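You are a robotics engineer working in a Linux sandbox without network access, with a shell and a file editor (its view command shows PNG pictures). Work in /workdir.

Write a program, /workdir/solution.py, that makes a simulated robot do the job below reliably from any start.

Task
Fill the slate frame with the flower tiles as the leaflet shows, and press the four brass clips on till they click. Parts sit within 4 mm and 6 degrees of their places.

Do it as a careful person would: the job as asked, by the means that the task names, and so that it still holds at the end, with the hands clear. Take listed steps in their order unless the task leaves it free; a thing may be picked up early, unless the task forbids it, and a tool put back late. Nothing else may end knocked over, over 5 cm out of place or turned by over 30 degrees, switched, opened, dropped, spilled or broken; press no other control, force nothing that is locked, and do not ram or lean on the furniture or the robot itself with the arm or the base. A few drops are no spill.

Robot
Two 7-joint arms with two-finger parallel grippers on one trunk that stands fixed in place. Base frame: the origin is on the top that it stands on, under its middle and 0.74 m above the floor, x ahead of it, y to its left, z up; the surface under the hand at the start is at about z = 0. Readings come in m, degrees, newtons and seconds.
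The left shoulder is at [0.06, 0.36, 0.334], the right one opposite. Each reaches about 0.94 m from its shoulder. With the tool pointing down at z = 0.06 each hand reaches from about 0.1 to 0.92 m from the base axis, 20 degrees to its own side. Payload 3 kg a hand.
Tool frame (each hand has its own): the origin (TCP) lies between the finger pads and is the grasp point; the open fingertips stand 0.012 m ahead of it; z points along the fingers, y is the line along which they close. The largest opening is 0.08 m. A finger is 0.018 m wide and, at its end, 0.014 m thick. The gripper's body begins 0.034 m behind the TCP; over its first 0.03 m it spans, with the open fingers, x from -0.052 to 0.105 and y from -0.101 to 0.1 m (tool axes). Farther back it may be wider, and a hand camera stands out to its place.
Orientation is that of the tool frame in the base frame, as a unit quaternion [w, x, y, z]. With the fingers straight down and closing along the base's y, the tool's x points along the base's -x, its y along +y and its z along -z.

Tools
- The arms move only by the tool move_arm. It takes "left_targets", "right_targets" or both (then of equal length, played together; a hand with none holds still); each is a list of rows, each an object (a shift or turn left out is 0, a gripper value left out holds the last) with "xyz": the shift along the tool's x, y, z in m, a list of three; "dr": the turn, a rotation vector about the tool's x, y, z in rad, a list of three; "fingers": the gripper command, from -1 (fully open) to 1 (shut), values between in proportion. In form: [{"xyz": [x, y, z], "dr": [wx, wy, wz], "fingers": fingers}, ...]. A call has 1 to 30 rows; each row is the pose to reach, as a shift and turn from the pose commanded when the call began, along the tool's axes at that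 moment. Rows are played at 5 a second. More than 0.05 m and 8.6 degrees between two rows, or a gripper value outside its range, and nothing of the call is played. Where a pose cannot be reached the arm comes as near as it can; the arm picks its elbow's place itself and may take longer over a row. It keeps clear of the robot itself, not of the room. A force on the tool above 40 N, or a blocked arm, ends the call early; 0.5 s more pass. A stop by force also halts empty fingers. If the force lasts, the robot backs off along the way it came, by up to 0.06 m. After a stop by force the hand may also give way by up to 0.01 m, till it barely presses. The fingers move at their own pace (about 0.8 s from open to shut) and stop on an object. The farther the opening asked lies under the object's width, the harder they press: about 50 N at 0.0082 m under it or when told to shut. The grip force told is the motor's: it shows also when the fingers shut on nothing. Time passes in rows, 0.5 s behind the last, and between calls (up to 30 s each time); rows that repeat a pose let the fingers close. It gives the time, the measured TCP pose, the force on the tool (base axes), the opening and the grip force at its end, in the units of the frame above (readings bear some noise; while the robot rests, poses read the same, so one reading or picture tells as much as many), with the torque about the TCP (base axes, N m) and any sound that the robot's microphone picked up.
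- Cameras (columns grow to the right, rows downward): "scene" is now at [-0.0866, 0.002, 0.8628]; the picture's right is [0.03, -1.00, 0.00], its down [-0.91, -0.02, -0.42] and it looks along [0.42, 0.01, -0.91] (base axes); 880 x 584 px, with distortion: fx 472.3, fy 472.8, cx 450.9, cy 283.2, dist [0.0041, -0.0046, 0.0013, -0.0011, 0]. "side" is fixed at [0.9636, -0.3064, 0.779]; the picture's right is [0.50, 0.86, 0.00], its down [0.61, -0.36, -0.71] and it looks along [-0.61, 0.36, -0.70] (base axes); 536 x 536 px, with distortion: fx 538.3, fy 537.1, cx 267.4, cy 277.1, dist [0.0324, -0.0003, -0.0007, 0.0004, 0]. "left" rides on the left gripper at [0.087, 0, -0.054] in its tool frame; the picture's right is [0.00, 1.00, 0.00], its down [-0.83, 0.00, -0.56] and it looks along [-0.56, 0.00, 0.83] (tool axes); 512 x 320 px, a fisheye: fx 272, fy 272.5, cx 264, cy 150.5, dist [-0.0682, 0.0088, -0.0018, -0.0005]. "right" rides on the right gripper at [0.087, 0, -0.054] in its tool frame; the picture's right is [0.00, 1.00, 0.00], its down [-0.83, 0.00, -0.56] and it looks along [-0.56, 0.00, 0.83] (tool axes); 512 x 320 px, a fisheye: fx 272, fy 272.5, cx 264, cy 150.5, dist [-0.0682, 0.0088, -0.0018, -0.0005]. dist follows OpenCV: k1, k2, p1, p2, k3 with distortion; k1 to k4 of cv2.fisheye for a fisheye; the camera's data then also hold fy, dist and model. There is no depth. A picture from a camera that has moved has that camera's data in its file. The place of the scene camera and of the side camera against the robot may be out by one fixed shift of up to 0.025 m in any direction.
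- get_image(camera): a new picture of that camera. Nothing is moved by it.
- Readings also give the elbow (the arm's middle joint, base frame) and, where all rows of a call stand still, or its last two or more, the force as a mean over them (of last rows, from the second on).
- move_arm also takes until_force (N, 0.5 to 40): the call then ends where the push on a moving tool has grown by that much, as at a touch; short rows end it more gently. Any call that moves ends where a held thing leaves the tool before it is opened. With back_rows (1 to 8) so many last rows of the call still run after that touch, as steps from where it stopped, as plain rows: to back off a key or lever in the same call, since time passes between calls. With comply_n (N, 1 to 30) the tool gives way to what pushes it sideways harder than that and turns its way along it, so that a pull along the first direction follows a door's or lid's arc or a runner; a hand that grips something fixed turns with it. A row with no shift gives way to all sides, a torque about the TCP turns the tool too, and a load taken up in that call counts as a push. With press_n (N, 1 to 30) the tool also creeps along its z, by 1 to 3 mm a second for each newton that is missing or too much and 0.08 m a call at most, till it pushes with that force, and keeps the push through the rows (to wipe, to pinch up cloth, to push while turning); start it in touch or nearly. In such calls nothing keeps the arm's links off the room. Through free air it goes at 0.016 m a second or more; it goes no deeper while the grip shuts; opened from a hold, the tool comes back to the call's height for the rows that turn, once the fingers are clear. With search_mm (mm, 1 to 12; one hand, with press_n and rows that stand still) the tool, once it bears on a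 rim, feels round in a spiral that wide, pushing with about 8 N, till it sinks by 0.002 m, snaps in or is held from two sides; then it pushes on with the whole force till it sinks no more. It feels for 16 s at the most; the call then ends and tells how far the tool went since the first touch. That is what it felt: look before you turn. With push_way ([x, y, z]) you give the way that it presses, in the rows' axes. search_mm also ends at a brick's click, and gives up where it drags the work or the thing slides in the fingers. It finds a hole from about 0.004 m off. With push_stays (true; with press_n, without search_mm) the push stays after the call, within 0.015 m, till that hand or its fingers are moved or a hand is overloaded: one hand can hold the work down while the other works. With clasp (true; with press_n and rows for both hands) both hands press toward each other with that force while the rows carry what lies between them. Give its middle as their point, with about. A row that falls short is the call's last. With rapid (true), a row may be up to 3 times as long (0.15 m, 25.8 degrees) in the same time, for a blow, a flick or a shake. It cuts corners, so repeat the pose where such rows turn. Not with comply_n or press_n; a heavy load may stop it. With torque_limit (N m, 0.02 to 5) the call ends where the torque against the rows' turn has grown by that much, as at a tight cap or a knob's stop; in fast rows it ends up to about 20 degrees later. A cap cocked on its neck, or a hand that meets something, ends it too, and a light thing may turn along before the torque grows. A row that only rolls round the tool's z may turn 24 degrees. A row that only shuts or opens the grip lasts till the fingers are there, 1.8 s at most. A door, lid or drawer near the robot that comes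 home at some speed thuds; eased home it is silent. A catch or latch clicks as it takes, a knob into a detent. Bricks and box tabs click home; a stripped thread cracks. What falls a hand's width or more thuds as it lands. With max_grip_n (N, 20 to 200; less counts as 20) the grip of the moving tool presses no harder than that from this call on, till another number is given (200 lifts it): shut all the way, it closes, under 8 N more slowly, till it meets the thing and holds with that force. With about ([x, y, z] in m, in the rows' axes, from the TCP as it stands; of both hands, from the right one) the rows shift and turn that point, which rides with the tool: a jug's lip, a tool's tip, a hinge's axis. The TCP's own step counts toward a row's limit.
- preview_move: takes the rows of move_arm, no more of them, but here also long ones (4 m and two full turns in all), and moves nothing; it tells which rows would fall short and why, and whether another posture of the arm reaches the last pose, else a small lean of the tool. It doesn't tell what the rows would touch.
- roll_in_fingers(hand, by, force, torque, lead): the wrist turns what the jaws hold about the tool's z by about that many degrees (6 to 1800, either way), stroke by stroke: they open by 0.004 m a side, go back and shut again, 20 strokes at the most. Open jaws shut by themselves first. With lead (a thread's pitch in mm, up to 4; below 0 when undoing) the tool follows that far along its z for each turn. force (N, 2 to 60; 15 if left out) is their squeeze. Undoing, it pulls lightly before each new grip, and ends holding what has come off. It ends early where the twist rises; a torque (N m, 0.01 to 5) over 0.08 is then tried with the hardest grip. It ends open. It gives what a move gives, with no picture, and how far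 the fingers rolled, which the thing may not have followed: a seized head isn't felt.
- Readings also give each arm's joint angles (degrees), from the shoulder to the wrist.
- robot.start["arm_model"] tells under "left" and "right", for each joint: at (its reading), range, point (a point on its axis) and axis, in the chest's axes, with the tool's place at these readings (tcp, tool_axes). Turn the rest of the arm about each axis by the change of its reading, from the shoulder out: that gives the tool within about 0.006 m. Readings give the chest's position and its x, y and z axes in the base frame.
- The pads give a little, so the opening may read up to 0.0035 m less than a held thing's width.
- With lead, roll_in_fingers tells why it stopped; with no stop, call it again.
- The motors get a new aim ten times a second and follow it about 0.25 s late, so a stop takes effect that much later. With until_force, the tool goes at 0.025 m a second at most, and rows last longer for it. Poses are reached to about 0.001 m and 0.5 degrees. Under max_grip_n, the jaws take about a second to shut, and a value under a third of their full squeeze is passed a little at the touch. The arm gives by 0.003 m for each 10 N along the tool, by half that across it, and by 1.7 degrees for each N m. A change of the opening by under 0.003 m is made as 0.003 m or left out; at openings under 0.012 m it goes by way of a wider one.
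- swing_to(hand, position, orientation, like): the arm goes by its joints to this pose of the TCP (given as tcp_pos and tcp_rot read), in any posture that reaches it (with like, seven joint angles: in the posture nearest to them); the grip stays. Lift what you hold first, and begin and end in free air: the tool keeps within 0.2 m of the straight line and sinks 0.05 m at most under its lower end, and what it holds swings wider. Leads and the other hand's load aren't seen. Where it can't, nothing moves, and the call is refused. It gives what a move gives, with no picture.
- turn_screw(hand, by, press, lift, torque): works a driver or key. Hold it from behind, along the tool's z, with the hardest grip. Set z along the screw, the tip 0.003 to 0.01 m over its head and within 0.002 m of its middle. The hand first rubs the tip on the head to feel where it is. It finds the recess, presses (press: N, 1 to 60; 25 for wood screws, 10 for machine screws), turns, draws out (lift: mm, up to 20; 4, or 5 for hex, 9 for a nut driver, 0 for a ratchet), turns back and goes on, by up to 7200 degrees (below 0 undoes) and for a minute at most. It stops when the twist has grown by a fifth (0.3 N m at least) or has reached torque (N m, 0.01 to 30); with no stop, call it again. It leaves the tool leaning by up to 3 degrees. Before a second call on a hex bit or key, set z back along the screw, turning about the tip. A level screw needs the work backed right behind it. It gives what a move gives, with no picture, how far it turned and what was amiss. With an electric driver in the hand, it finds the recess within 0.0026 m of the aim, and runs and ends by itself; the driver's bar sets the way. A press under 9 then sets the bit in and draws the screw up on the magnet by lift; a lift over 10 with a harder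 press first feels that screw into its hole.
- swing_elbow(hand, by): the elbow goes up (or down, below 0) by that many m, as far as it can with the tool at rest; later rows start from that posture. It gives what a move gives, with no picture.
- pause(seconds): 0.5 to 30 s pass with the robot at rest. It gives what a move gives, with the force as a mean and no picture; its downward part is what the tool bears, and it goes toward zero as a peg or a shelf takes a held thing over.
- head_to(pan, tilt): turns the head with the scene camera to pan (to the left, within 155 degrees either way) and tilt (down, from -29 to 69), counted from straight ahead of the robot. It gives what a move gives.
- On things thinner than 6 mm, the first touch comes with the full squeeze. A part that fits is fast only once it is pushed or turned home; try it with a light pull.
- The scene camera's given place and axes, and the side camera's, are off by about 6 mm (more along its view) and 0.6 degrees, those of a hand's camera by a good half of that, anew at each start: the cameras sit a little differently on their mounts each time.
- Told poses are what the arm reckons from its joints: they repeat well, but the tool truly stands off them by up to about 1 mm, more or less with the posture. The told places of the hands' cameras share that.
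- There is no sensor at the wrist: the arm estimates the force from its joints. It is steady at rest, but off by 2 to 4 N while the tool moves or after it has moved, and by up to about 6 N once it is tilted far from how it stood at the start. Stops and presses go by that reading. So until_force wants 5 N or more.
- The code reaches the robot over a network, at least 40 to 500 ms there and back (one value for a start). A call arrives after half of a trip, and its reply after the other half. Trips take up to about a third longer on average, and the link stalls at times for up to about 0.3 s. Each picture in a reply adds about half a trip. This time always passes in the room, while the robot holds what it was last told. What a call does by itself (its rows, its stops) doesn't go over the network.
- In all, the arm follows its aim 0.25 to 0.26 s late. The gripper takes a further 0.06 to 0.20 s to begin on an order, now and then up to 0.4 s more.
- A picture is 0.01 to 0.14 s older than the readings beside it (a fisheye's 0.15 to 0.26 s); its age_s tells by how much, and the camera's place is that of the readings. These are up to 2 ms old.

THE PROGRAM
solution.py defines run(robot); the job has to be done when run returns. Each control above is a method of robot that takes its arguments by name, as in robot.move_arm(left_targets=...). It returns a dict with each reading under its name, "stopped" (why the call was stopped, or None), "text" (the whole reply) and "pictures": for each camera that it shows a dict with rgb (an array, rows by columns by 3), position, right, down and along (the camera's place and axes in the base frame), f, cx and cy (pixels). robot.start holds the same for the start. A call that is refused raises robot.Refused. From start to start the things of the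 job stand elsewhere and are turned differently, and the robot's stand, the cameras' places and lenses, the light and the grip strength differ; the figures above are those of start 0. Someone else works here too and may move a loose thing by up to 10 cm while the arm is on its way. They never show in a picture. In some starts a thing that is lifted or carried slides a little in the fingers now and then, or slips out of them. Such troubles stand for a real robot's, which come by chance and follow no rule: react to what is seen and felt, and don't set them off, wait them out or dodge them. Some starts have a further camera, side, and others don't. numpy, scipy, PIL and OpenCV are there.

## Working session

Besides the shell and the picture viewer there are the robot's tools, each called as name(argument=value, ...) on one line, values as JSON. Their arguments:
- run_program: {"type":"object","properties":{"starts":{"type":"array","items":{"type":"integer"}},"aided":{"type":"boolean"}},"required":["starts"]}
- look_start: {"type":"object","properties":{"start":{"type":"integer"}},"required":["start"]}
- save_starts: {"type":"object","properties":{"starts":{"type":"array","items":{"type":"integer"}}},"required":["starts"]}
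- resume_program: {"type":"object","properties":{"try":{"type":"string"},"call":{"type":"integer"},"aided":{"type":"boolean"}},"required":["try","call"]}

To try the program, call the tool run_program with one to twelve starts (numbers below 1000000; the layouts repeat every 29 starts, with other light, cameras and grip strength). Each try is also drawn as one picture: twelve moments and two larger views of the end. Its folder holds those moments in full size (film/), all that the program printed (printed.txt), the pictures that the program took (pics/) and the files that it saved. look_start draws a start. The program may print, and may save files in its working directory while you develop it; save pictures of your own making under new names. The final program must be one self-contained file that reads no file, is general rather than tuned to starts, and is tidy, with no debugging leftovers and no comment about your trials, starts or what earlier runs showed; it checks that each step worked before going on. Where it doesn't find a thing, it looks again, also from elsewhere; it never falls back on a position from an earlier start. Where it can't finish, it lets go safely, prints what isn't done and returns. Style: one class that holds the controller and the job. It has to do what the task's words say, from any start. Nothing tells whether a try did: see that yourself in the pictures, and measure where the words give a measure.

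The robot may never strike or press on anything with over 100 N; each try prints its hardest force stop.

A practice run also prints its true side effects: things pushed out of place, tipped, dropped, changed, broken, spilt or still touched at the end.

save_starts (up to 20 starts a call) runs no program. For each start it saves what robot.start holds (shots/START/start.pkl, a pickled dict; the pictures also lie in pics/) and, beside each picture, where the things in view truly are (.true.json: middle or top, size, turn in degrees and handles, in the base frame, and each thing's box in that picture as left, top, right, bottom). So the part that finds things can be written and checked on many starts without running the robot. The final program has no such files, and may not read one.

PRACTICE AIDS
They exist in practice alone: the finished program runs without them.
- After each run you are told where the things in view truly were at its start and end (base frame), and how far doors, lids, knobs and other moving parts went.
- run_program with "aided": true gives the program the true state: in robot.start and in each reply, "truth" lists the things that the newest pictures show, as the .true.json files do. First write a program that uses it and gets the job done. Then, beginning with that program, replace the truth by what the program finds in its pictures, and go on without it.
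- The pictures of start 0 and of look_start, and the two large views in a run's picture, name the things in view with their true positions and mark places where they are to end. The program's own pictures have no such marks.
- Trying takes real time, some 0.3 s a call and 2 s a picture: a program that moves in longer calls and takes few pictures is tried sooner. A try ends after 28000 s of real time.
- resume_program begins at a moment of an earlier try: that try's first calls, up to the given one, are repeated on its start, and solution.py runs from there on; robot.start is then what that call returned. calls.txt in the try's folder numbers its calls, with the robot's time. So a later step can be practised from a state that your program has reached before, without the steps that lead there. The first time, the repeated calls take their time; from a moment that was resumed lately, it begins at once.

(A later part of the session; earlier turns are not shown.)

View /workdir/runs/003_start22/pics/000_scene.png

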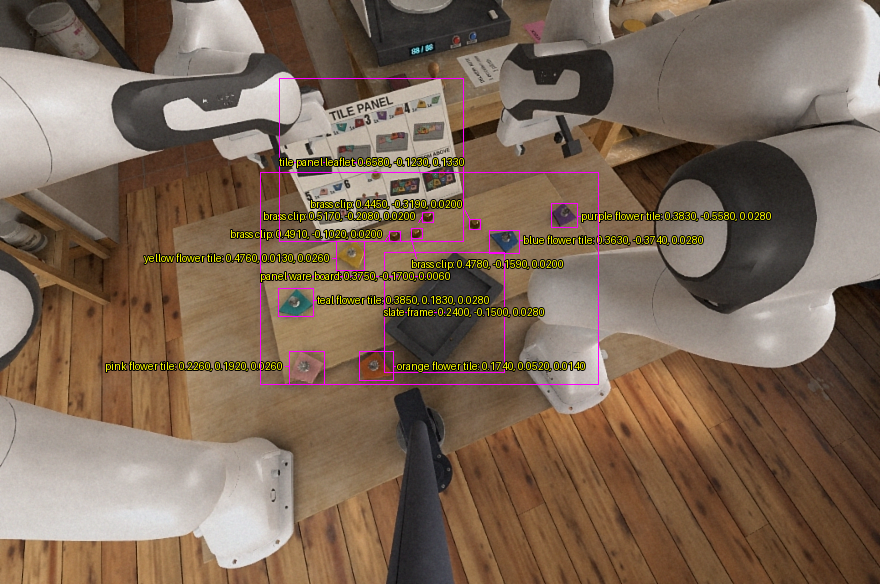

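```bash
cd /workdir; python3 -c "
import cv2,numpy as np
ims=[cv2.imread(f'shots/{i}/pics/000_scene.png')[0:460,130:750] for i in (24,21,13,10,8,7)]
cv2.imwrite('v/b.png',np.vstack([np.hstack(ims[i:i+2]) for i in (0,2,4)]))
"
grep -l 'ware board' shots/*/pics/*true.json | head -30; python3 - <<'E'
import json,glob
for f in sorted(glob.glob('/workdir/shots/*/pics/*true.json')):
    for x in json.load(open(f))['things']:
        if 'board' in x['name']: print(f,x)
E
```

```text
shots/12/pics/000_left.true.json
shots/12/pics/000_right.true.json
shots/12/pics/000_scene.true.json
shots/12/pics/000_side.true.json
shots/13/pics/000_left.true.json
shots/13/pics/000_right.true.json
shots/13/pics/000_scene.true.json
shots/13/pics/000_side.true.json
shots/14/pics/000_left.true.json
shots/14/pics/000_right.true.json
shots/14/pics/000_scene.true.json
shots/14/pics/000_side.true.json
shots/15/pics/000_left.true.json
shots/15/pics/000_right.true.json
shots/15/pics/000_scene.true.json
shots/15/pics/000_side.true.json
shots/18/pics/000_left.true.json
shots/18/pics/000_right.true.json
shots/18/pics/000_scene.true.json
shots/18/pics/000_side.true.json
shots/19/pics/000_left.true.json
shots/19/pics/000_right.true.json
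shots/19/pics/000_scene.true.json
shots/19/pics/000_side.true.json
shots/2/pics/000_left.true.json
shots/2/pics/000_right.true.json
shots/2/pics/000_scene.true.json
shots/2/pics/000_side.true.json
shots/21/pics/000_left.true.json
shots/21/pics/000_right.true.json
/workdir/shots/12/pics/000_left.true.json {'name': 'panel ware board', 'centre': [0.375, -0.12, 0.006], 'size': [0.84, 0.33, 0.012], 'yaw': -90.0, 'tilt': 0, 'foot_top_z': [0.0, 0.012], 'box': [-17, -117, 456, 100]}
/workdir/shots/12/pics/000_right.true.json {'name': 'panel ware board', 'centre': [0.375, -0.12, 0.006], 'size': [0.84, 0.33, 0.012], 'yaw': -90.0, 'tilt': 0, 'foot_top_z': [0.0, 0.012], 'box': [15, -94, 546, 109]}
/workdir/shots/12/pics/000_scene.true.json {'name': 'panel ware board', 'centre': [0.375, -0.12, 0.006], 'size': [0.84, 0.33, 0.012], 'yaw': -90.0, 'tilt': 0, 'foot_top_z': [0.0, 0.012], 'box': [313, 205, 663, 338]}
/workdir/shots/12/pics/000_side.true.json {'name': 'panel ware board', 'centre': [0.375, -0.12, 0.006], 'size': [0.84, 0.33, 0.012], 'yaw': -90.0, 'tilt': 0, 'foot_top_z': [0.0, 0.012], 'box': [128, 153, 510, 543]}
/workdir/shots/13/pics/000_left.true.json {'name': 'panel ware board', 'centre': [0.348, 0.011, 0.006], 'size': [0.84, 0.33, 0.012], 'yaw': -88.0, 'tilt': 0, 'foot_top_z': [0.0, 0.012], 'box': [-16, -134, 306, 95]}
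/workdir/shots/13/pics/000_right.true.json {'name': 'panel ware board', 'centre': [0.348, 0.011, 0.006], 'size': [0.84, 0.33, 0.012], 'yaw': -88.0, 'tilt': 0, 'foot_top_z': [0.0, 0.012], 'box': [13, -93, 546, 108]}
/workdir/shots/13/pics/000_scene.true.json {'name': 'panel ware board', 'centre': [0.348, 0.011, 0.006], 'size': [0.84, 0.33, 0.012], 'yaw': -88.0, 'tilt': 0, 'foot_top_z': [0.0, 0.012], 'box': [282, 240, 637, 371]}
/workdir/shots/13/pics/000_side.true.json {'name': 'panel ware board', 'centre': [0.348, 0.011, 0.006], 'size': [0.84, 0.33, 0.012], 'yaw': -88.0, 'tilt': 0, 'foot_top_z': [0.0, 0.012], 'box': [130, 131, 341, 453]}
/workdir/shots/14/pics/000_left.true.json {'name': 'panel ware board', 'centre': [0.365, -0.141, 0.006], 'size': [0.84, 0.33, 0.012], 'yaw': -90.0, 'tilt': 0, 'foot_top_z': [0.0, 0.012], 'box': [-16, -113, 468, 91]}
/workdir/shots/14/pics/000_right.true.json {'name': 'panel ware board', 'centre': [0.365, -0.141, 0.006], 'size': [0.84, 0.33, 0.012], 'yaw': -90.0, 'tilt': 0, 'foot_top_z': [0.0, 0.012], 'box': [52, -60, 548, 141]}
/workdir/shots/14/pics/000_scene.true.json {'name': 'panel ware board', 'centre': [0.365, -0.141, 0.006], 'size': [0.84, 0.33, 0.012], 'yaw': -90.0, 'tilt': 0, 'foot_top_z': [0.0, 0.012], 'box': [278, 170, 675, 364]}
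/workdir/shots/14/pics/000_side.true.json {'name': 'panel ware board', 'centre': [0.365, -0.141, 0.006], 'size': [0.84, 0.33, 0.012], 'yaw': -90.0, 'tilt': 0, 'foot_top_z': [0.0, 0.012], 'box': [101, 89, 495, 512]}
/workdir/shots/15/pics/000_left.true.json {'name': 'panel ware board', 'centre': [0.375, -0.12, 0.006], 'size': [0.84, 0.33, 0.012], 'yaw': -90.0, 'tilt': 0, 'foot_top_z': [0.0, 0.012], 'box': [-7, -117, 439, 50]}
/workdir/shots/15/pics/000_right.true.json {'name': 'panel ware board', 'centre': [0.375, -0.12, 0.006], 'size': [0.84, 0.33, 0.012], 'yaw': -90.0, 'tilt': 0, 'foot_top_z': [0.0, 0.012], 'box': [7, -76, 548, 128]}
/workdir/shots/15/pics/000_scene.true.json {'name': 'panel ware board', 'centre': [0.375, -0.12, 0.006], 'size': [0.84, 0.33, 0.012], 'yaw': -90.0, 'tilt': 0, 'foot_top_z': [0.0, 0.012], 'box': [231, 159, 620, 387]}
/workdir/shots/15/pics/000_side.true.json {'name': 'panel ware board', 'centre': [0.375, -0.12, 0.006], 'size': [0.84, 0.33, 0.012], 'yaw': -90.0, 'tilt': 0, 'foot_top_z': [0.0, 0.012], 'box': [56, 221, 444, 480]}
/workdir/shots/18/pics/000_left.true.json {'name': 'panel ware board', 'centre': [0.375, -0.12, 0.006], 'size': [0.84, 0.33, 0.012], 'yaw': -90.0, 'tilt': 0, 'foot_top_z': [0.0, 0.012], 'box': [-16, -105, 488, 94]}
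/workdir/shots/18/pics/000_right.true.json {'name': 'panel ware board', 'centre': [0.375, -0.12, 0.006], 'size': [0.84, 0.33, 0.012], 'yaw': -90.0, 'tilt': 0, 'foot_top_z': [0.0, 0.012], 'box': [74, -78, 548, 133]}
/workdir/shots/18/pics/000_scene.true.json {'name': 'panel ware board', 'centre': [0.375, -0.12, 0.006], 'size': [0.84, 0.33, 0.012], 'yaw': -90.0, 'tilt': 0, 'foot_top_z': [0.0, 0.012], 'box': [257, 166, 695, 362]}
/workdir/shots/18/pics/000_side.true.json {'name': 'panel ware board', 'centre': [0.375, -0.12, 0.006], 'size': [0.84, 0.33, 0.012], 'yaw': -90.0, 'tilt': 0, 'foot_top_z': [0.0, 0.012], 'box': [134, 152, 548, 548]}
/workdir/shots/19/pics/000_left.true.json {'name': 'panel ware board', 'centre': [0.375, -0.12, 0.006], 'size': [0.84, 0.33, 0.012], 'yaw': -90.0, 'tilt': 0, 'foot_top_z': [0.0, 0.012], 'box': [-16, -99, 502, 90]}
/workdir/shots/19/pics/000_right.true.json {'name': 'panel ware board', 'centre': [0.375, -0.12, 0.006], 'size': [0.84, 0.33, 0.012], 'yaw': -90.0, 'tilt': 0, 'foot_top_z': [0.0, 0.012], 'box': [64, -83, 547, 121]}
/workdir/shots/19/pics/000_scene.true.json {'name': 'panel ware board', 'centre': [0.375, -0.12, 0.006], 'size': [0.84, 0.33, 0.012], 'yaw': -90.0, 'tilt': 0, 'foot_top_z': [0.0, 0.012], 'box': [228, 158, 624, 387]}
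/workdir/shots/19/pics/000_side.true.json {'name': 'panel ware board', 'centre': [0.375, -0.12, 0.006], 'size': [0.84, 0.33, 0.012], 'yaw': -90.0, 'tilt': 0, 'foot_top_z': [0.0, 0.012], 'box': [190, 134, 461, 504]}
/workdir/shots/2/pics/000_left.true.json {'name': 'panel ware board', 'centre': [0.375, -0.07, 0.006], 'size': [0.84, 0.33, 0.012], 'yaw': -90.0, 'tilt': 0, 'foot_top_z': [0.0, 0.012], 'box': [-17, -121, 437, 100]}
/workdir/shots/2/pics/000_right.true.json {'name': 'panel ware board', 'centre': [0.375, -0.07, 0.006], 'size': [0.84, 0.33, 0.012], 'yaw': -90.0, 'tilt': 0, 'foot_top_z': [0.0, 0.012], 'box': [15, -95, 546, 111]}
/workdir/shots/2/pics/000_scene.true.json {'name': 'panel ware board', 'centre': [0.375, -0.07, 0.006], 'size': [0.84, 0.33, 0.012], 'yaw': -90.0, 'tilt': 0, 'foot_top_z': [0.0, 0.012], 'box': [226, 154, 632, 363]}
/workdir/shots/2/pics/000_side.true.json {'name': 'panel ware board', 'centre': [0.375, -0.07, 0.006], 'size': [0.84, 0.33, 0.012], 'yaw': -90.0, 'tilt': 0, 'foot_top_z': [0.0, 0.012], 'box': [15, 161, 424, 556]}
/workdir/shots/21/pics/000_left.true.json {'name': 'panel ware board', 'centre': [0.356, -0.155, 0.006], 'size': [0.84, 0.33, 0.012], 'yaw': -91.0, 'tilt': 0, 'foot_top_z': [0.0, 0.012], 'box': [-17, -106, 487, 97]}
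/workdir/shots/21/pics/000_right.true.json {'name': 'panel ware board', 'centre': [0.356, -0.155, 0.006], 'size': [0.84, 0.33, 0.012], 'yaw': -91.0, 'tilt': 0, 'foot_top_z': [0.0, 0.012], 'box': [10, -89, 548, 141]}
/workdir/shots/21/pics/000_scene.true.json {'name': 'panel ware board', 'centre': [0.356, -0.155, 0.006], 'size': [0.84, 0.33, 0.012], 'yaw': -91.0, 'tilt': 0, 'foot_top_z': [0.0, 0.012], 'box': [231, 187, 637, 423]}
/workdir/shots/21/pics/000_side.true.json {'name': 'panel ware board', 'centre': [0.356, -0.155, 0.006], 'size': [0.84, 0.33, 0.012], 'yaw': -91.0, 'tilt': 0, 'foot_top_z': [0.0, 0.012], 'box': [106, 108, 393, 510]}
/workdir/shots/22/pics/000_left.true.json {'name': 'panel ware board', 'centre': [0.375, -0.17, 0.006], 'size': [0.84, 0.33, 0.012], 'yaw': -90.0, 'tilt': 0, 'foot_top_z': [0.0, 0.012], 'box': [-17, -111, 474, 96]}
/workdir/shots/22/pics/000_right.true.json {'name': 'panel ware board', 'centre': [0.375, -0.17, 0.006], 'size': [0.84, 0.33, 0.012], 'yaw': -90.0, 'tilt': 0, 'foot_top_z': [0.0, 0.012], 'box': [96, -71, 548, 146]}
/workdir/shots/22/pics/000_scene.true.json {'name': 'panel ware board', 'centre': [0.375, -0.17, 0.006], 'size': [0.84, 0.33, 0.012], 'yaw': -90.0, 'tilt': 0, 'foot_top_z': [0.0, 0.012], 'box': [260, 172, 598, 384]}
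/workdir/shots/22/pics/000_side.true.json {'name': 'panel ware board', 'centre': [0.375, -0.17, 0.006], 'size': [0.84, 0.33, 0.012], 'yaw': -90.0, 'tilt': 0, 'foot_top_z': [0.0, 0.012], 'box': [52, 231, 508, 515]}
/workdir/shots/23/pics/000_left.true.json {'name': 'panel ware board', 'centre': [0.375, 0.03, 0.006], 'size': [0.84, 0.33, 0.012], 'yaw': -90.0, 'tilt': 0, 'foot_top_z': [0.0, 0.012], 'box': [-20, -98, 413, 125]}
/workdir/shots/23/pics/000_right.true.json {'name': 'panel ware board', 'centre': [0.375, 0.03, 0.006], 'size': [0.84, 0.33, 0.012], 'yaw': -90.0, 'tilt': 0, 'foot_top_z': [0.0, 0.012], 'box': [54, -96, 547, 116]}
/workdir/shots/23/pics/000_scene.true.json {'name': 'panel ware board', 'centre': [0.375, 0.03, 0.006], 'size': [0.84, 0.33, 0.012], 'yaw': -90.0, 'tilt': 0, 'foot_top_z': [0.0, 0.012], 'box': [245, 180, 688, 375]}
/workdir/shots/23/pics/000_side.true.json {'name': 'panel ware board', 'centre': [0.375, 0.03, 0.006], 'size': [0.84, 0.33, 0.012], 'yaw': -90.0, 'tilt': 0, 'foot_top_z': [0.0, 0.012], 'box': [11, 139, 379, 556]}
/workdir/shots/24/pics/000_left.true.json {'name': 'panel ware board', 'centre': [0.375, -0.07, 0.006], 'size': [0.84, 0.33, 0.012], 'yaw': -90.0, 'tilt': 0, 'foot_top_z': [0.0, 0.012], 'box': [-17, -89, 520, 96]}
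/workdir/shots/24/pics/000_right.true.json {'name': 'panel ware board', 'centre': [0.375, -0.07, 0.006], 'size': [0.84, 0.33, 0.012], 'yaw': -90.0, 'tilt': 0, 'foot_top_z': [0.0, 0.012], 'box': [125, -127, 545, 98]}
/workdir/shots/24/pics/000_scene.true.json {'name': 'panel ware board', 'centre': [0.375, -0.07, 0.006], 'size': [0.84, 0.33, 0.012], 'yaw': -90.0, 'tilt': 0, 'foot_top_z': [0.0, 0.012], 'box': [283, 188, 656, 346]}
/workdir/shots/24/pics/000_side.true.json {'name': 'panel ware board', 'centre': [0.375, -0.07, 0.006], 'size': [0.84, 0.33, 0.012], 'yaw': -90.0, 'tilt': 0, 'foot_top_z': [0.0, 0.012], 'box': [73, 125, 471, 528]}
/workdir/shots/25/pics/000_left.true.json {'name': 'panel ware board', 'centre': [0.368, -0.055, 0.006], 'size': [0.84, 0.33, 0.012], 'yaw': -90.0, 'tilt': 0, 'foot_top_z': [0.0, 0.012], 'box': [-18, -107, 489, 111]}
/workdir/shots/25/pics/000_right.true.json {'name': 'panel ware board', 'centre': [0.368, -0.055, 0.006], 'size': [0.84, 0.33, 0.012], 'yaw': -90.0, 'tilt': 0, 'foot_top_z': [0.0, 0.012], 'box': [22, -94, 540, 71]}
/workdir/shots/25/pics/000_scene.true.json {'name': 'panel ware board', 'centre': [0.368, -0.055, 0.006], 'size': [0.84, 0.33, 0.012], 'yaw': -90.0, 'tilt': 0, 'foot_top_z': [0.0, 0.012], 'box': [254, 183, 637, 355]}
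/workdir/shots/25/pics/000_side.true.json {'name': 'panel ware board', 'centre': [0.368, -0.055, 0.006], 'size': [0.84, 0.33, 0.012], 'yaw': -90.0, 'tilt': 0, 'foot_top_z': [0.0, 0.012], 'box': [132, 117, 429, 539]}
/workdir/shots/26/pics/000_left.true.json {'name': 'panel ware board', 'centre': [0.375, -0.07, 0.006], 'size': [0.84, 0.33, 0.012], 'yaw': -90.0, 'tilt': 0, 'foot_top_z': [0.0, 0.012], 'box': [-16, -90, 518, 94]}
/workdir/shots/26/pics/000_right.true.json {'name': 'panel ware board', 'centre': [0.375, -0.07, 0.006], 'size': [0.84, 0.33, 0.012], 'yaw': -90.0, 'tilt': 0, 'foot_top_z': [0.0, 0.012], 'box': [73, -104, 548, 134]}
/workdir/shots/26/pics/000_scene.true.json {'name': 'panel ware board', 'centre': [0.375, -0.07, 0.006], 'size': [0.84, 0.33, 0.012], 'yaw': -90.0, 'tilt': 0, 'foot_top_z': [0.0, 0.012], 'box': [266, 181, 635, 362]}
/workdir/shots/26/pics/000_side.true.json {'name': 'panel ware board', 'centre': [0.375, -0.07, 0.006], 'size': [0.84, 0.33, 0.012], 'yaw': -90.0, 'tilt': 0, 'foot_top_z': [0.0, 0.012], 'box': [104, 128, 396, 523]}
/workdir/shots/27/pics/000_left.true.json {'name': 'panel ware board', 'centre': [0.375, -0.17, 0.006], 'size': [0.84, 0.33, 0.012], 'yaw': -90.0, 'tilt': 0, 'foot_top_z': [0.0, 0.012], 'box': [-16, -89, 519, 94]}
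/workdir/shots/27/pics/000_right.true.json {'name': 'panel ware board', 'centre': [0.375, -0.17, 0.006], 'size': [0.84, 0.33, 0.012], 'yaw': -90.0, 'tilt': 0, 'foot_top_z': [0.0, 0.012], 'box': [162, -104, 548, 148]}
/workdir/shots/27/pics/000_scene.true.json {'name': 'panel ware board', 'centre': [0.375, -0.17, 0.006], 'size': [0.84, 0.33, 0.012], 'yaw': -90.0, 'tilt': 0, 'foot_top_z': [0.0, 0.012], 'box': [238, 144, 662, 382]}
/workdir/shots/27/pics/000_side.true.json {'name': 'panel ware board', 'centre': [0.375, -0.17, 0.006], 'size': [0.84, 0.33, 0.012], 'yaw': -90.0, 'tilt': 0, 'foot_top_z': [0.0, 0.012], 'box': [68, 242, 443, 430]}
/workdir/shots/28/pics/000_left.true.json {'name': 'panel ware board', 'centre': [0.375, -0.07, 0.006], 'size': [0.84, 0.33, 0.012], 'yaw': -90.0, 'tilt': 0, 'foot_top_z': [0.0, 0.012], 'box': [-16, -134, 299, 94]}
/workdir/shots/28/pics/000_right.true.json {'name': 'panel ware board', 'centre': [0.375, -0.07, 0.006], 'size': [0.84, 0.33, 0.012], 'yaw': -90.0, 'tilt': 0, 'foot_top_z': [0.0, 0.012], 'box': [3, -87, 546, 107]}
/workdir/shots/28/pics/000_scene.true.json {'name': 'panel ware board', 'centre': [0.375, -0.07, 0.006], 'size': [0.84, 0.33, 0.012], 'yaw': -90.0, 'tilt': 0, 'foot_top_z': [0.0, 0.012], 'box': [298, 208, 638, 340]}
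/workdir/shots/28/pics/000_side.true.json {'name': 'panel ware board', 'centre': [0.375, -0.07, 0.006], 'size': [0.84, 0.33, 0.012], 'yaw': -90.0, 'tilt': 0, 'foot_top_z': [0.0, 0.012], 'box': [65, 179, 389, 453]}
/workdir/shots/3/pics/000_left.true.json {'name': 'panel ware board', 'centre': [0.375, -0.02, 0.006], 'size': [0.84, 0.33, 0.012], 'yaw': -90.0, 'tilt': 0, 'foot_top_z': [0.0, 0.012], 'box': [-17, -111, 474, 98]}
/workdir/shots/3/pics/000_right.true.json {'name': 'panel ware board', 'centre': [0.375, -0.02, 0.006], 'size': [0.84, 0.33, 0.012], 'yaw': -90.0, 'tilt': 0, 'foot_top_z': [0.0, 0.012], 'box': [64, -115, 546, 111]}
/workdir/shots/3/pics/000_scene.true.json {'name': 'panel ware board', 'centre': [0.375, -0.02, 0.006], 'size': [0.84, 0.33, 0.012], 'yaw': -90.0, 'tilt': 0, 'foot_top_z': [0.0, 0.012], 'box': [269, 208, 633, 333]}
/workdir/shots/3/pics/000_side.true.json {'name': 'panel ware board', 'centre': [0.375, -0.02, 0.006], 'size': [0.84, 0.33, 0.012], 'yaw': -90.0, 'tilt': 0, 'foot_top_z': [0.0, 0.012], 'box': [53, 228, 534, 504]}
/workdir/shots/30/pics/000_left.true.json {'name': 'panel ware board', 'centre': [0.375, -0.12, 0.006], 'size': [0.84, 0.33, 0.012], 'yaw': -90.0, 'tilt': 0, 'foot_top_z': [0.0, 0.012], 'box': [-14, -131, 361, 78]}
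/workdir/shots/30/pics/000_right.true.json {'name': 'panel ware board', 'centre': [0.375, -0.12, 0.006], 'size': [0.84, 0.33, 0.012], 'yaw': -90.0, 'tilt': 0, 'foot_top_z': [0.0, 0.012], 'box': [6, -90, 547, 117]}
/workdir/shots/30/pics/000_scene.true.json {'name': 'panel ware board', 'centre': [0.375, -0.12, 0.006], 'size': [0.84, 0.33, 0.012], 'yaw': -90.0, 'tilt': 0, 'foot_top_z': [0.0, 0.012], 'box': [286, 177, 615, 355]}
/workdir/shots/30/pics/000_side.true.json {'name': 'panel ware board', 'centre': [0.375, -0.12, 0.006], 'size': [0.84, 0.33, 0.012], 'yaw': -90.0, 'tilt': 0, 'foot_top_z': [0.0, 0.012], 'box': [128, 149, 503, 550]}
/workdir/shots/31/pics/000_left.true.json {'name': 'panel ware board', 'centre': [0.375, -0.07, 0.006], 'size': [0.84, 0.33, 0.012], 'yaw': -90.0, 'tilt': 0, 'foot_top_z': [0.0, 0.012], 'box': [-19, -107, 430, 116]}
/workdir/shots/31/pics/000_right.true.json {'name': 'panel ware board', 'centre': [0.375, -0.07, 0.006], 'size': [0.84, 0.33, 0.012], 'yaw': -90.0, 'tilt': 0, 'foot_top_z': [0.0, 0.012], 'box': [-5, -81, 547, 113]}
/workdir/shots/31/pics/000_scene.true.json {'name': 'panel ware board', 'centre': [0.375, -0.07, 0.006], 'size': [0.84, 0.33, 0.012], 'yaw': -90.0, 'tilt': 0, 'foot_top_z': [0.0, 0.012], 'box': [263, 169, 636, 345]}
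/workdir/shots/31/pics/000_side.true.json {'name': 'panel ware board', 'centre': [0.375, -0.07, 0.006], 'size': [0.84, 0.33, 0.012], 'yaw': -90.0, 'tilt': 0, 'foot_top_z': [0.0, 0.012], 'box': [165, 158, 492, 504]}
/workdir/shots/32/pics/000_left.true.json {'name': 'panel ware board', 'centre': [0.375, -0.02, 0.006], 'size': [0.84, 0.33, 0.012], 'yaw': -90.0, 'tilt': 0, 'foot_top_z': [0.0, 0.012], 'box': [-17, -87, 523, 99]}
/workdir/shots/32/pics/000_right.true.json {'name': 'panel ware board', 'centre': [0.375, -0.02, 0.006], 'size': [0.84, 0.33, 0.012], 'yaw': -90.0, 'tilt': 0, 'foot_top_z': [0.0, 0.012], 'box': [226, -134, 544, 89]}
/workdir/shots/32/pics/000_scene.true.json {'name': 'panel ware board', 'centre': [0.375, -0.02, 0.006], 'size': [0.84, 0.33, 0.012], 'yaw': -90.0, 'tilt': 0, 'foot_top_z': [0.0, 0.012], 'box': [235, 214, 675, 372]}
/workdir/shots/32/pics/000_side.true.json {'name': 'panel ware board', 'centre': [0.375, -0.02, 0.006], 'size': [0.84, 0.33, 0.012], 'yaw': -90.0, 'tilt': 0, 'foot_top_z': [0.0, 0.012], 'box': [92, 282, 509, 411]}
/workdir/shots/33/pics/000_left.true.json {'name': 'panel ware board', 'centre': [0.362, -0.083, 0.006], 'size': [0.84, 0.33, 0.012], 'yaw': -90.0, 'tilt': 0, 'foot_top_z': [0.0, 0.012], 'box': [-14, -105, 485, 81]}
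/workdir/shots/33/pics/000_right.true.json {'name': 'panel ware board', 'centre': [0.362, -0.083, 0.006], 'size': [0.84, 0.33, 0.012], 'yaw': -90.0, 'tilt': 0, 'foot_top_z': [0.0, 0.012], 'box': [83, -109, 547, 120]}
/workdir/shots/33/pics/000_scene.true.json {'name': 'panel ware board', 'centre': [0.362, -0.083, 0.006], 'size': [0.84, 0.33, 0.012], 'yaw': -90.0, 'tilt': 0, 'foot_top_z': [0.0, 0.012], 'box': [281, 197, 629, 355]}
/workdir/shots/33/pics/000_side.true.json {'name': 'panel ware board', 'centre': [0.362, -0.083, 0.006], 'size': [0.84, 0.33, 0.012], 'yaw': -90.0, 'tilt': 0, 'foot_top_z': [0.0, 0.012], 'box': [132, 157, 512, 554]}
/workdir/shots/34/pics/000_left.true.json {'name': 'panel ware board', 'centre': [0.357, -0.069, 0.006], 'size': [0.84, 0.33, 0.012], 'yaw': -92.0, 'tilt': 0, 'foot_top_z': [0.0, 0.012], 'box': [-18, -90, 520, 106]}
/workdir/shots/34/pics/000_right.true.json {'name': 'panel ware board', 'centre': [0.357, -0.069, 0.006], 'size': [0.84, 0.33, 0.012], 'yaw': -92.0, 'tilt': 0, 'foot_top_z': [0.0, 0.012], 'box': [174, -132, 547, 115]}
/workdir/shots/34/pics/000_scene.true.json {'name': 'panel ware board', 'centre': [0.357, -0.069, 0.006], 'size': [0.84, 0.33, 0.012], 'yaw': -92.0, 'tilt': 0, 'foot_top_z': [0.0, 0.012], 'box': [305, 222, 648, 340]}
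/workdir/shots/34/pics/000_side.true.json {'name': 'panel ware board', 'centre': [0.357, -0.069, 0.006], 'size': [0.84, 0.33, 0.012], 'yaw': -92.0, 'tilt': 0, 'foot_top_z': [0.0, 0.012], 'box': [129, 110, 393, 527]}
/workdir/shots/35/pics/000_left.true.json {'name': 'panel ware board', 'centre': [0.375, -0.17, 0.006], 'size': [0.84, 0.33, 0.012], 'yaw': -90.0, 'tilt': 0, 'foot_top_z': [0.0, 0.012], 'box': [-17, -92, 516, 100]}
/workdir/shots/35/pics/000_right.true.json {'name': 'panel ware board', 'centre': [0.375, -0.17, 0.006], 'size': [0.84, 0.33, 0.012], 'yaw': -90.0, 'tilt': 0, 'foot_top_z': [0.0, 0.012], 'box': [60, -68, 548, 136]}
/workdir/shots/35/pics/000_scene.true.json {'name': 'panel ware board', 'centre': [0.375, -0.17, 0.006], 'size': [0.84, 0.33, 0.012], 'yaw': -90.0, 'tilt': 0, 'foot_top_z': [0.0, 0.012], 'box': [258, 161, 682, 388]}
/workdir/shots/35/pics/000_side.true.json {'name': 'panel ware board', 'centre': [0.375, -0.17, 0.006], 'size': [0.84, 0.33, 0.012], 'yaw': -90.0, 'tilt': 0, 'foot_top_z': [0.0, 0.012], 'box': [85, 157, 448, 525]}
/workdir/shots/37/pics/000_left.true.json {'name': 'panel ware board', 'centre': [0.375, -0.17, 0.006], 'size': [0.84, 0.33, 0.012], 'yaw': -90.0, 'tilt': 0, 'foot_top_z': [0.0, 0.012], 'box': [-9, -91, 506, 57]}
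/workdir/shots/37/pics/000_right.true.json {'name': 'panel ware board', 'centre': [0.375, -0.17, 0.006], 'size': [0.84, 0.33, 0.012], 'yaw': -90.0, 'tilt': 0, 'foot_top_z': [0.0, 0.012], 'box': [153, -101, 548, 124]}
/workdir/shots/37/pics/000_scene.true.json {'name': 'panel ware board', 'centre': [0.375, -0.17, 0.006], 'size': [0.84, 0.33, 0.012], 'yaw': -90.0, 'tilt': 0, 'foot_top_z': [0.0, 0.012], 'box': [271, 183, 624, 382]}
/workdir/shots/37/pics/000_side.true.json {'name': 'panel ware board', 'centre': [0.375, -0.17, 0.006], 'size': [0.84, 0.33, 0.012], 'yaw': -90.0, 'tilt': 0, 'foot_top_z': [0.0, 0.012], 'box': [104, 127, 489, 510]}
/workdir/shots/39/pics/000_left.true.json {'name': 'panel ware board', 'centre': [0.375, -0.12, 0.006], 'size': [0.84, 0.33, 0.012], 'yaw': -90.0, 'tilt': 0, 'foot_top_z': [0.0, 0.012], 'box': [-16, -97, 504, 90]}
/workdir/shots/39/pics/000_right.true.json {'name': 'panel ware board', 'centre': [0.375, -0.12, 0.006], 'size': [0.84, 0.33, 0.012], 'yaw': -90.0, 'tilt': 0, 'foot_top_z': [0.0, 0.012], 'box': [48, -97, 548, 124]}
/workdir/shots/39/pics/000_scene.true.json {'name': 'panel ware board', 'centre': [0.375, -0.12, 0.006], 'size': [0.84, 0.33, 0.012], 'yaw': -90.0, 'tilt': 0, 'foot_top_z': [0.0, 0.012], 'box': [255, 163, 649, 369]}
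/workdir/shots/39/pics/000_side.true.json {'name': 'panel ware board', 'centre': [0.375, -0.12, 0.006], 'size': [0.84, 0.33, 0.012], 'yaw': -90.0, 'tilt': 0, 'foot_top_z': [0.0, 0.012], 'box': [121, 149, 509, 547]}
/workdir/shots/5/pics/000_left.true.json {'name': 'panel ware board', 'centre': [0.357, -0.069, 0.006], 'size': [0.84, 0.33, 0.012], 'yaw': -92.0, 'tilt': 0, 'foot_top_z': [0.0, 0.012], 'box': [-9, -97, 496, 56]}
/workdir/shots/5/pics/000_right.true.json {'name': 'panel ware board', 'centre': [0.357, -0.069, 0.006], 'size': [0.84, 0.33, 0.012], 'yaw': -92.0, 'tilt': 0, 'foot_top_z': [0.0, 0.012], 'box': [182, -111, 548, 126]}
/workdir/shots/5/pics/000_scene.true.json {'name': 'panel ware board', 'centre': [0.357, -0.069, 0.006], 'size': [0.84, 0.33, 0.012], 'yaw': -92.0, 'tilt': 0, 'foot_top_z': [0.0, 0.012], 'box': [250, 194, 644, 368]}
/workdir/shots/5/pics/000_side.true.json {'name': 'panel ware board', 'centre': [0.357, -0.069, 0.006], 'size': [0.84, 0.33, 0.012], 'yaw': -92.0, 'tilt': 0, 'foot_top_z': [0.0, 0.012], 'box': [83, 108, 450, 481]}
/workdir/shots/6/pics/000_left.true.json {'name': 'panel ware board', 'centre': [0.375, -0.17, 0.006], 'size': [0.84, 0.33, 0.012], 'yaw': -90.0, 'tilt': 0, 'foot_top_z': [0.0, 0.012], 'box': [-17, -110, 477, 99]}
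/workdir/shots/6/pics/000_right.true.json {'name': 'panel ware board', 'centre': [0.375, -0.17, 0.006], 'size': [0.84, 0.33, 0.012], 'yaw': -90.0, 'tilt': 0, 'foot_top_z': [0.0, 0.012], 'box': [80, -99, 547, 114]}
/workdir/shots/6/pics/000_scene.true.json {'name': 'panel ware board', 'centre': [0.375, -0.17, 0.006], 'size': [0.84, 0.33, 0.012], 'yaw': -90.0, 'tilt': 0, 'foot_top_z': [0.0, 0.012], 'box': [276, 166, 612, 361]}
/workdir/shots/6/pics/000_side.true.json {'name': 'panel ware board', 'centre': [0.375, -0.17, 0.006], 'size': [0.84, 0.33, 0.012], 'yaw': -90.0, 'tilt': 0, 'foot_top_z': [0.0, 0.012], 'box': [117, 123, 470, 489]}
/workdir/shots/8/pics/000_left.true.json {'name': 'panel ware board', 'centre': [0.375, -0.17, 0.006], 'size': [0.84, 0.33, 0.012], 'yaw': -90.0, 'tilt': 0, 'foot_top_z': [0.0, 0.012], 'box': [-16, -84, 526, 95]}
/workdir/shots/8/pics/000_right.true.json {'name': 'panel ware board', 'centre': [0.375, -0.17, 0.006], 'size': [0.84, 0.33, 0.012], 'yaw': -90.0, 'tilt': 0, 'foot_top_z': [0.0, 0.012], 'box': [96, -87, 548, 144]}
/workdir/shots/8/pics/000_scene.true.json {'name': 'panel ware board', 'centre': [0.375, -0.17, 0.006], 'size': [0.84, 0.33, 0.012], 'yaw': -90.0, 'tilt': 0, 'foot_top_z': [0.0, 0.012], 'box': [318, 180, 665, 346]}
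/workdir/shots/8/pics/000_side.true.json {'name': 'panel ware board', 'centre': [0.375, -0.17, 0.006], 'size': [0.84, 0.33, 0.012], 'yaw': -90.0, 'tilt': 0, 'foot_top_z': [0.0, 0.012], 'box': [32, 162, 456, 556]}
/workdir/shots/9/pics/000_left.true.json {'name': 'panel ware board', 'centre': [0.369, -0.078, 0.006], 'size': [0.84, 0.33, 0.012], 'yaw': -90.0, 'tilt': 0, 'foot_top_z': [0.0, 0.012], 'box': [-15, -128, 388, 85]}
/workdir/shots/9/pics/000_right.true.json {'name': 'panel ware board', 'centre': [0.369, -0.078, 0.006], 'size': [0.84, 0.33, 0.012], 'yaw': -90.0, 'tilt': 0, 'foot_top_z': [0.0, 0.012], 'box': [18, -97, 548, 125]}
/workdir/shots/9/pics/000_scene.true.json {'name': 'panel ware board', 'centre': [0.369, -0.078, 0.006], 'size': [0.84, 0.33, 0.012], 'yaw': -90.0, 'tilt': 0, 'foot_top_z': [0.0, 0.012], 'box': [281, 208, 603, 357]}
/workdir/shots/9/pics/000_side.true.json {'name': 'panel ware board', 'centre': [0.369, -0.078, 0.006], 'size': [0.84, 0.33, 0.012], 'yaw': -90.0, 'tilt': 0, 'foot_top_z': [0.0, 0.012], 'box': [83, 138, 396, 508]}
```

View /workdir/v/b.png

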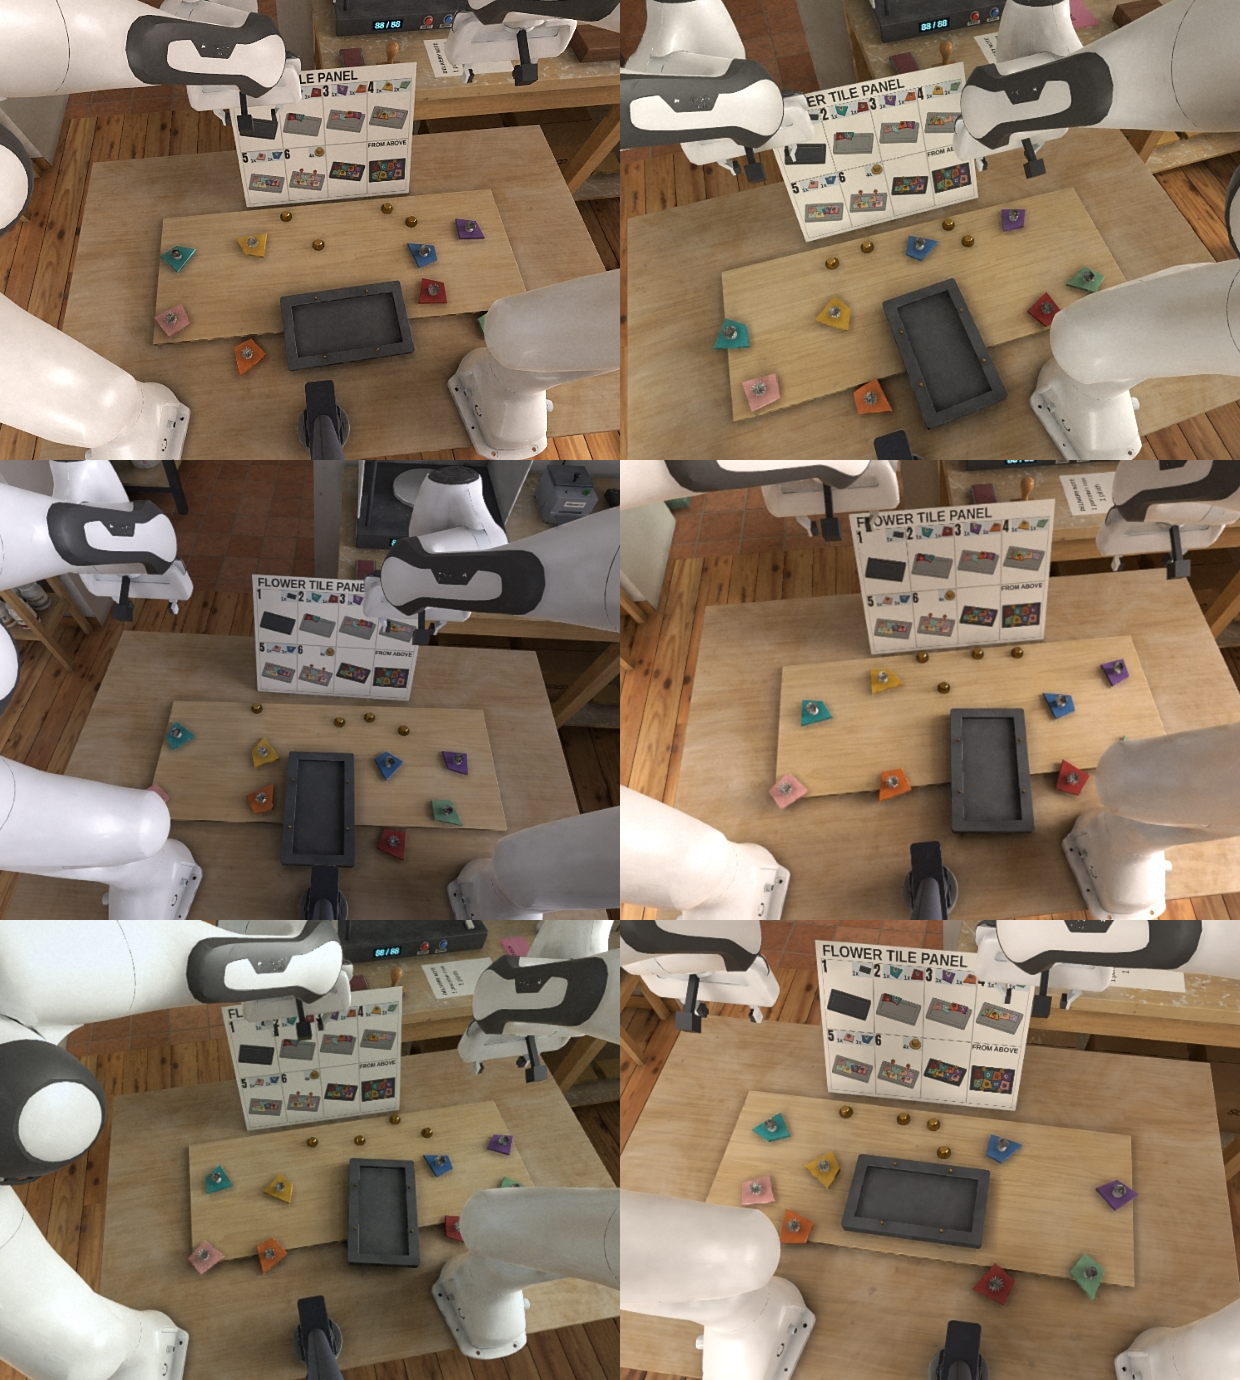

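```bash
cd /workdir
cat > dev.py <<'E'
import numpy as np, pickle
from scipy.spatial.transform import Rotation as Ro
def q2R(q): return Ro.from_quat([q[1],q[2],q[3],q[0]]).as_matrix()
DOWN=np.diag([-1.,1,-1])
def Rz(d): return Ro.from_euler('z',d,degrees=True).as_matrix()
def Ry(d): return Ro.from_euler('y',d,degrees=True).as_matrix()
class D:
    def __init__(s,robot):
        s.r=robot; s.st=dict(robot.start); s.log=[]
    def upd(s,o):
        s.st.update(o); return o
    def pose(s,h): return np.array(s.st[h+'_tcp_pos']),q2R(s.st[h+'_tcp_rot'])
    def go(s,h,p,R=None,f=None,step=0.04,**k):
        p0,R0=s.pose(h)
        if R is None:R=R0
        d=R0.T@(np.array(p)-p0); w=Ro.from_matrix(R0.T@R).as_rotvec()
        n=int(max(1,np.ceil(np.linalg.norm(d)/step),np.ceil(np.degrees(np.linalg.norm(w))/8)))
        rows=[{'xyz':list(d*i/n),'dr':list(w*i/n)} for i in range(1,n+1)]
        if f is not None:
            for r in rows:r['fingers']=f
        o=s.upd(s.r.move_arm(**{h+'_targets':rows},**k))
        print(h,np.round(p,4),o[h+'_tcp_pos'],o['stopped'],list(o.get('pictures',{})))
        return o
    def pic(s,c,tag=''):
        o=s.r.get_image(camera=c)
        s.log.append(dict(tag=tag,cam=c,pic=o['pictures'][c],st={k:v for k,v in s.st.items() if k not in('pictures','truth')},truth=o.get('truth')))
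        return o
    def save(s): pickle.dump(s.log,open('log.pkl','wb'))
E
cat > solution.py <<'E'
import sys; sys.path.insert(0,'/workdir')
from dev import *
def run(robot):
    d=D(robot)
    print(robot.start.keys()); print(type(robot.start['truth']))
    o=d.go('right',[0.35,-0.3,0.3],DOWN); print(o['text']); print(o.keys())
    o=d.go('right',[0.32,-0.07,0.12],DOWN); o=d.pic('right','frame'); print(o['text'][:600]); print(o.keys())
    d.go('right',[0.32,-0.07,0.07],DOWN); d.pic('right','frame')
    d.go('right',[0.30,-0.07,0.12],Ry(25)@DOWN); d.pic('right','frame')
    d.go('right',[0.324,-0.281,0.12],DOWN); d.pic('right','blue')
    d.go('right',[0.324,-0.281,0.06],DOWN); d.pic('right','blue')
    d.go('right',[0.44,-0.108,0.10],DOWN); d.pic('right','clip')
    d.go('right',[0.44,-0.108,0.045],DOWN); d.pic('right','clip')
    d.go('right',[0.50,-0.22,0.12],DOWN); d.pic('right','leaf')
    d.go('right',[0.53,-0.21,0.12],Ry(-15)@DOWN); d.pic('right','leaf')
    d.go('right',[0.53,-0.11,0.12],Ry(-15)@DOWN); d.pic('right','leaf')
    d.go('right',[0.40,-0.30,0.25],DOWN); d.pic('right','over')
    d.save()
E
```

```text
(no output)
```

run_program(starts=[0], aided=true)

```text
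start 0: the program ran to its end; ended at 19 s after 23 calls; force stops 0; side effects: none; picture: runs/004_start0/film.png
truly, at the start (base frame, m): slate frame middle [0.32, -0.07, 0.028], turned -90.0 degrees; green flower tile middle [0.246, -0.388, 0.028], turned 119.0 degrees; yellow flower tile middle [0.369, 0.125, 0.026], turned -125.0 degrees; blue flower tile middle [0.324, -0.281, 0.028], turned 29.0 degrees; pink flower tile middle [0.245, 0.289, 0.026], turned 37.0 degrees; red flower tile middle [0.169, -0.217, 0.019], turned -114.0 degrees; teal flower tile middle [0.385, 0.343, 0.028], turned -144.0 degrees; orange flower tile middle [0.177, -0.075, 0.021], turned 137.0 degrees; purple flower tile middle [0.499, -0.325, 0.028], turned 143.0 degrees; brass clip middle [0.441, -0.108, 0.02], turned -125.0 degrees; brass clip middle [0.51, -0.005, 0.02], turned -92.0 degrees; brass clip middle [0.501, -0.223, 0.02], turned 124.0 degrees; brass clip middle [0.503, -0.105, 0.02], turned -64.0 degrees; tile panel leaflet middle [0.652, -0.07, 0.133], turned -90.0 degrees; rubber stamp middle [0.848, -0.26, 0.179], turned -90.0 degrees; delivery note middle [0.883, -0.48, 0.14], its own corners [[0.809, -0.585, 0.14], [0.957, -0.585, 0.14], [0.957, -0.375, 0.14], [0.809, -0.375, 0.14]], 100% lying open
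truly, at the end (base frame, m): slate frame middle [0.32, -0.07, 0.028], turned -90.0 degrees; green flower tile middle [0.246, -0.388, 0.028], turned 119.0 degrees; yellow flower tile middle [0.369, 0.125, 0.026], turned -125.0 degrees; blue flower tile middle [0.324, -0.281, 0.028], turned 29.0 degrees; pink flower tile middle [0.245, 0.289, 0.026], turned 37.0 degrees; red flower tile middle [0.169, -0.217, 0.019], turned -114.0 degrees; teal flower tile middle [0.385, 0.343, 0.028], turned -144.0 degrees; orange flower tile middle [0.177, -0.075, 0.021], turned 137.0 degrees; purple flower tile middle [0.499, -0.325, 0.028], turned 143.0 degrees; brass clip middle [0.441, -0.108, 0.02], turned -125.0 degrees; brass clip middle [0.51, -0.005, 0.02], turned -92.0 degrees; brass clip middle [0.501, -0.223, 0.02], turned 124.0 degrees; brass clip middle [0.503, -0.105, 0.02], turned -64.0 degrees; panel ware board middle [0.375, -0.07, 0.006], turned -90.0 degrees; tile panel leaflet middle [0.652, -0.07, 0.133], turned -90.0 degrees
dict_keys(['stopped', 'text', 'time_s', 'left_tcp_pos', 'left_tcp_rot', 'left_contact_force', 'left_torque', 'left_grip_width', 'left_grasp_force', 'left_joint angles', 'left_elbow', 'right_tcp_pos', 'right_tcp_rot', 'right_contact_force', 'right_torque', 'right_grip_width', 'right_grasp_force', 'right_joint angles', 'right_elbow', 'chest position', 'chest axes', 'head pan, tilt', 'truth', 'pictures', 'arm_model'])
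<class 'list'>
right [ 0.35 -0.3   0.3 ] [0.3495, -0.3005, 0.299] None []
time_s: 1.6
left_tcp_pos: [0.6547, 0.2265, 0.2682]
left_tcp_rot: [0.0, 0.0, 1.0, 0.0]
left_contact_force: [0.2, -0.4, -0.5]
left_torque: [0.01, 0.09, -0.02]
left_grip_width: 0.08
left_grasp_force: 0.1
left_joint angles: [8.5, 14.1, 4.5, 109.8, -1.3, 56.2, 13.5]
left_elbow: [0.2141, 0.33, 0.6198]
right_tcp_pos: [0.3495, -0.3005, 0.299]
right_tcp_rot: [0.002, 0.0, 1.0, -0.001]
right_contact_force: [0.2, -0.1, 0.3]
right_torque: [0.0, -0.05, -0.09]
right_grip_width: 0.08
right_grasp_force: 0.0
right_joint angles: [5.1, -46.4, 6.6, 164.0, 5.2, 62.1, 7.3]
right_elbow: [-0.1129, -0.3659, 0.611]
right joints allow a turn about the tool's z of: [140.0, -270.0]
chest position: [0.0, 0.0002, 0.3339]
chest axes: [[1.0, 0.0, 0.0], [0.0, 1.0, 0.0], [0.0, 0.0, 1.0]]
head pan, tilt: [1.6, 65.2]
dict_keys(['stopped', 'text', 'time_s', 'left_tcp_pos', 'left_tcp_rot', 'left_contact_force', 'left_torque', 'left_grip_width', 'left_grasp_force', 'left_joint angles', 'left_elbow', 'right_tcp_pos', 'right_tcp_rot', 'right_contact_force', 'right_torque', 'right_grip_width', 'right_grasp_force', 'right_joint angles', 'right_elbow', "right joints allow a turn about the tool's z of", 'chest position', 'chest axes', 'head pan, tilt', 'truth', 'pictures'])
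right [ 0.32 -0.07  0.12] [0.32, -0.0692, 0.122] None []
taken
dict_keys(['stopped', 'text', 'taken', 'truth', 'pictures'])
right [ 0.32 -0.07  0.07] [0.3202, -0.0691, 0.0698] None []
right [ 0.3  -0.07  0.12] [0.2991, -0.0703, 0.12] None []
right [ 0.324 -0.281  0.12 ] [0.3236, -0.2822, 0.1196] None []
right [ 0.324 -0.281  0.06 ] [0.3249, -0.2807, 0.0603] None []
right [ 0.44  -0.108  0.1  ] [0.4402, -0.1076, 0.0999] None []
right [ 0.44  -0.108  0.045] [0.44, -0.1082, 0.0446] None []
right [ 0.5  -0.22  0.12] [0.4999, -0.2206, 0.121] None []
right [ 0.53 -0.21  0.12] [0.5296, -0.2095, 0.1207] None []
right [ 0.53 -0.11  0.12] [0.5302, -0.1103, 0.1192] None []
right [ 0.4  -0.3   0.25] [0.3994, -0.2992, 0.2498] None []
```

```bash
cd /workdir; ls runs/004_start0 runs/004_start0/pics; cat runs/004_start0/calls.txt | cut -c1-150 | head -8; python3 -c "
import cv2,numpy as np,pickle
L=pickle.load(open('runs/004_start0/log.pkl','rb'))
ims=[cv2.resize(l['pic']['rgb'][:,:,::-1],None,fx=1.5,fy=1.5,interpolation=cv2.INTER_CUBIC) for l in L]
cv2.imwrite('v/a.png',np.vstack([np.hstack(ims[i:i+2]) for i in (0,2,4)]))
cv2.imwrite('v/b.png',np.vstack([np.hstack(ims[i:i+2]) for i in (6,8)]))
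print(L[0]['truth'][0])
"
```

```text
runs/004_start0:
calls.txt
film
film.png
log.pkl
pics
printed.txt
solution.py

runs/004_start0/pics:
000_left.json
000_left.png
000_right.json
000_right.png
000_scene.json
000_scene.png
000_side.json
000_side.png
003_right.json
003_right.png
005_right.json
005_right.png
008_right.json
008_right.png
010_right.json
010_right.png
012_right.json
012_right.png
015_right.json
015_right.png
017_right.json
017_right.png
019_right.json
019_right.png
021_right.json
021_right.png
023_right.json
023_right.png
026_right.json
026_right.png
1 1.6 s move_arm
2 3.7 s move_arm
3 3.8 s get_image
4 4.8 s move_arm
5 4.9 s get_image
6 6.3 s move_arm
7 6.3 s get_image
8 8.3 s move_arm
{'name': 'slate frame', 'centre': [0.32, -0.07, 0.028], 'size': [0.268, 0.16, 0.033], 'yaw': -90.0, 'tilt': 0, 'foot_top_z': [0.012, 0.045]}
```

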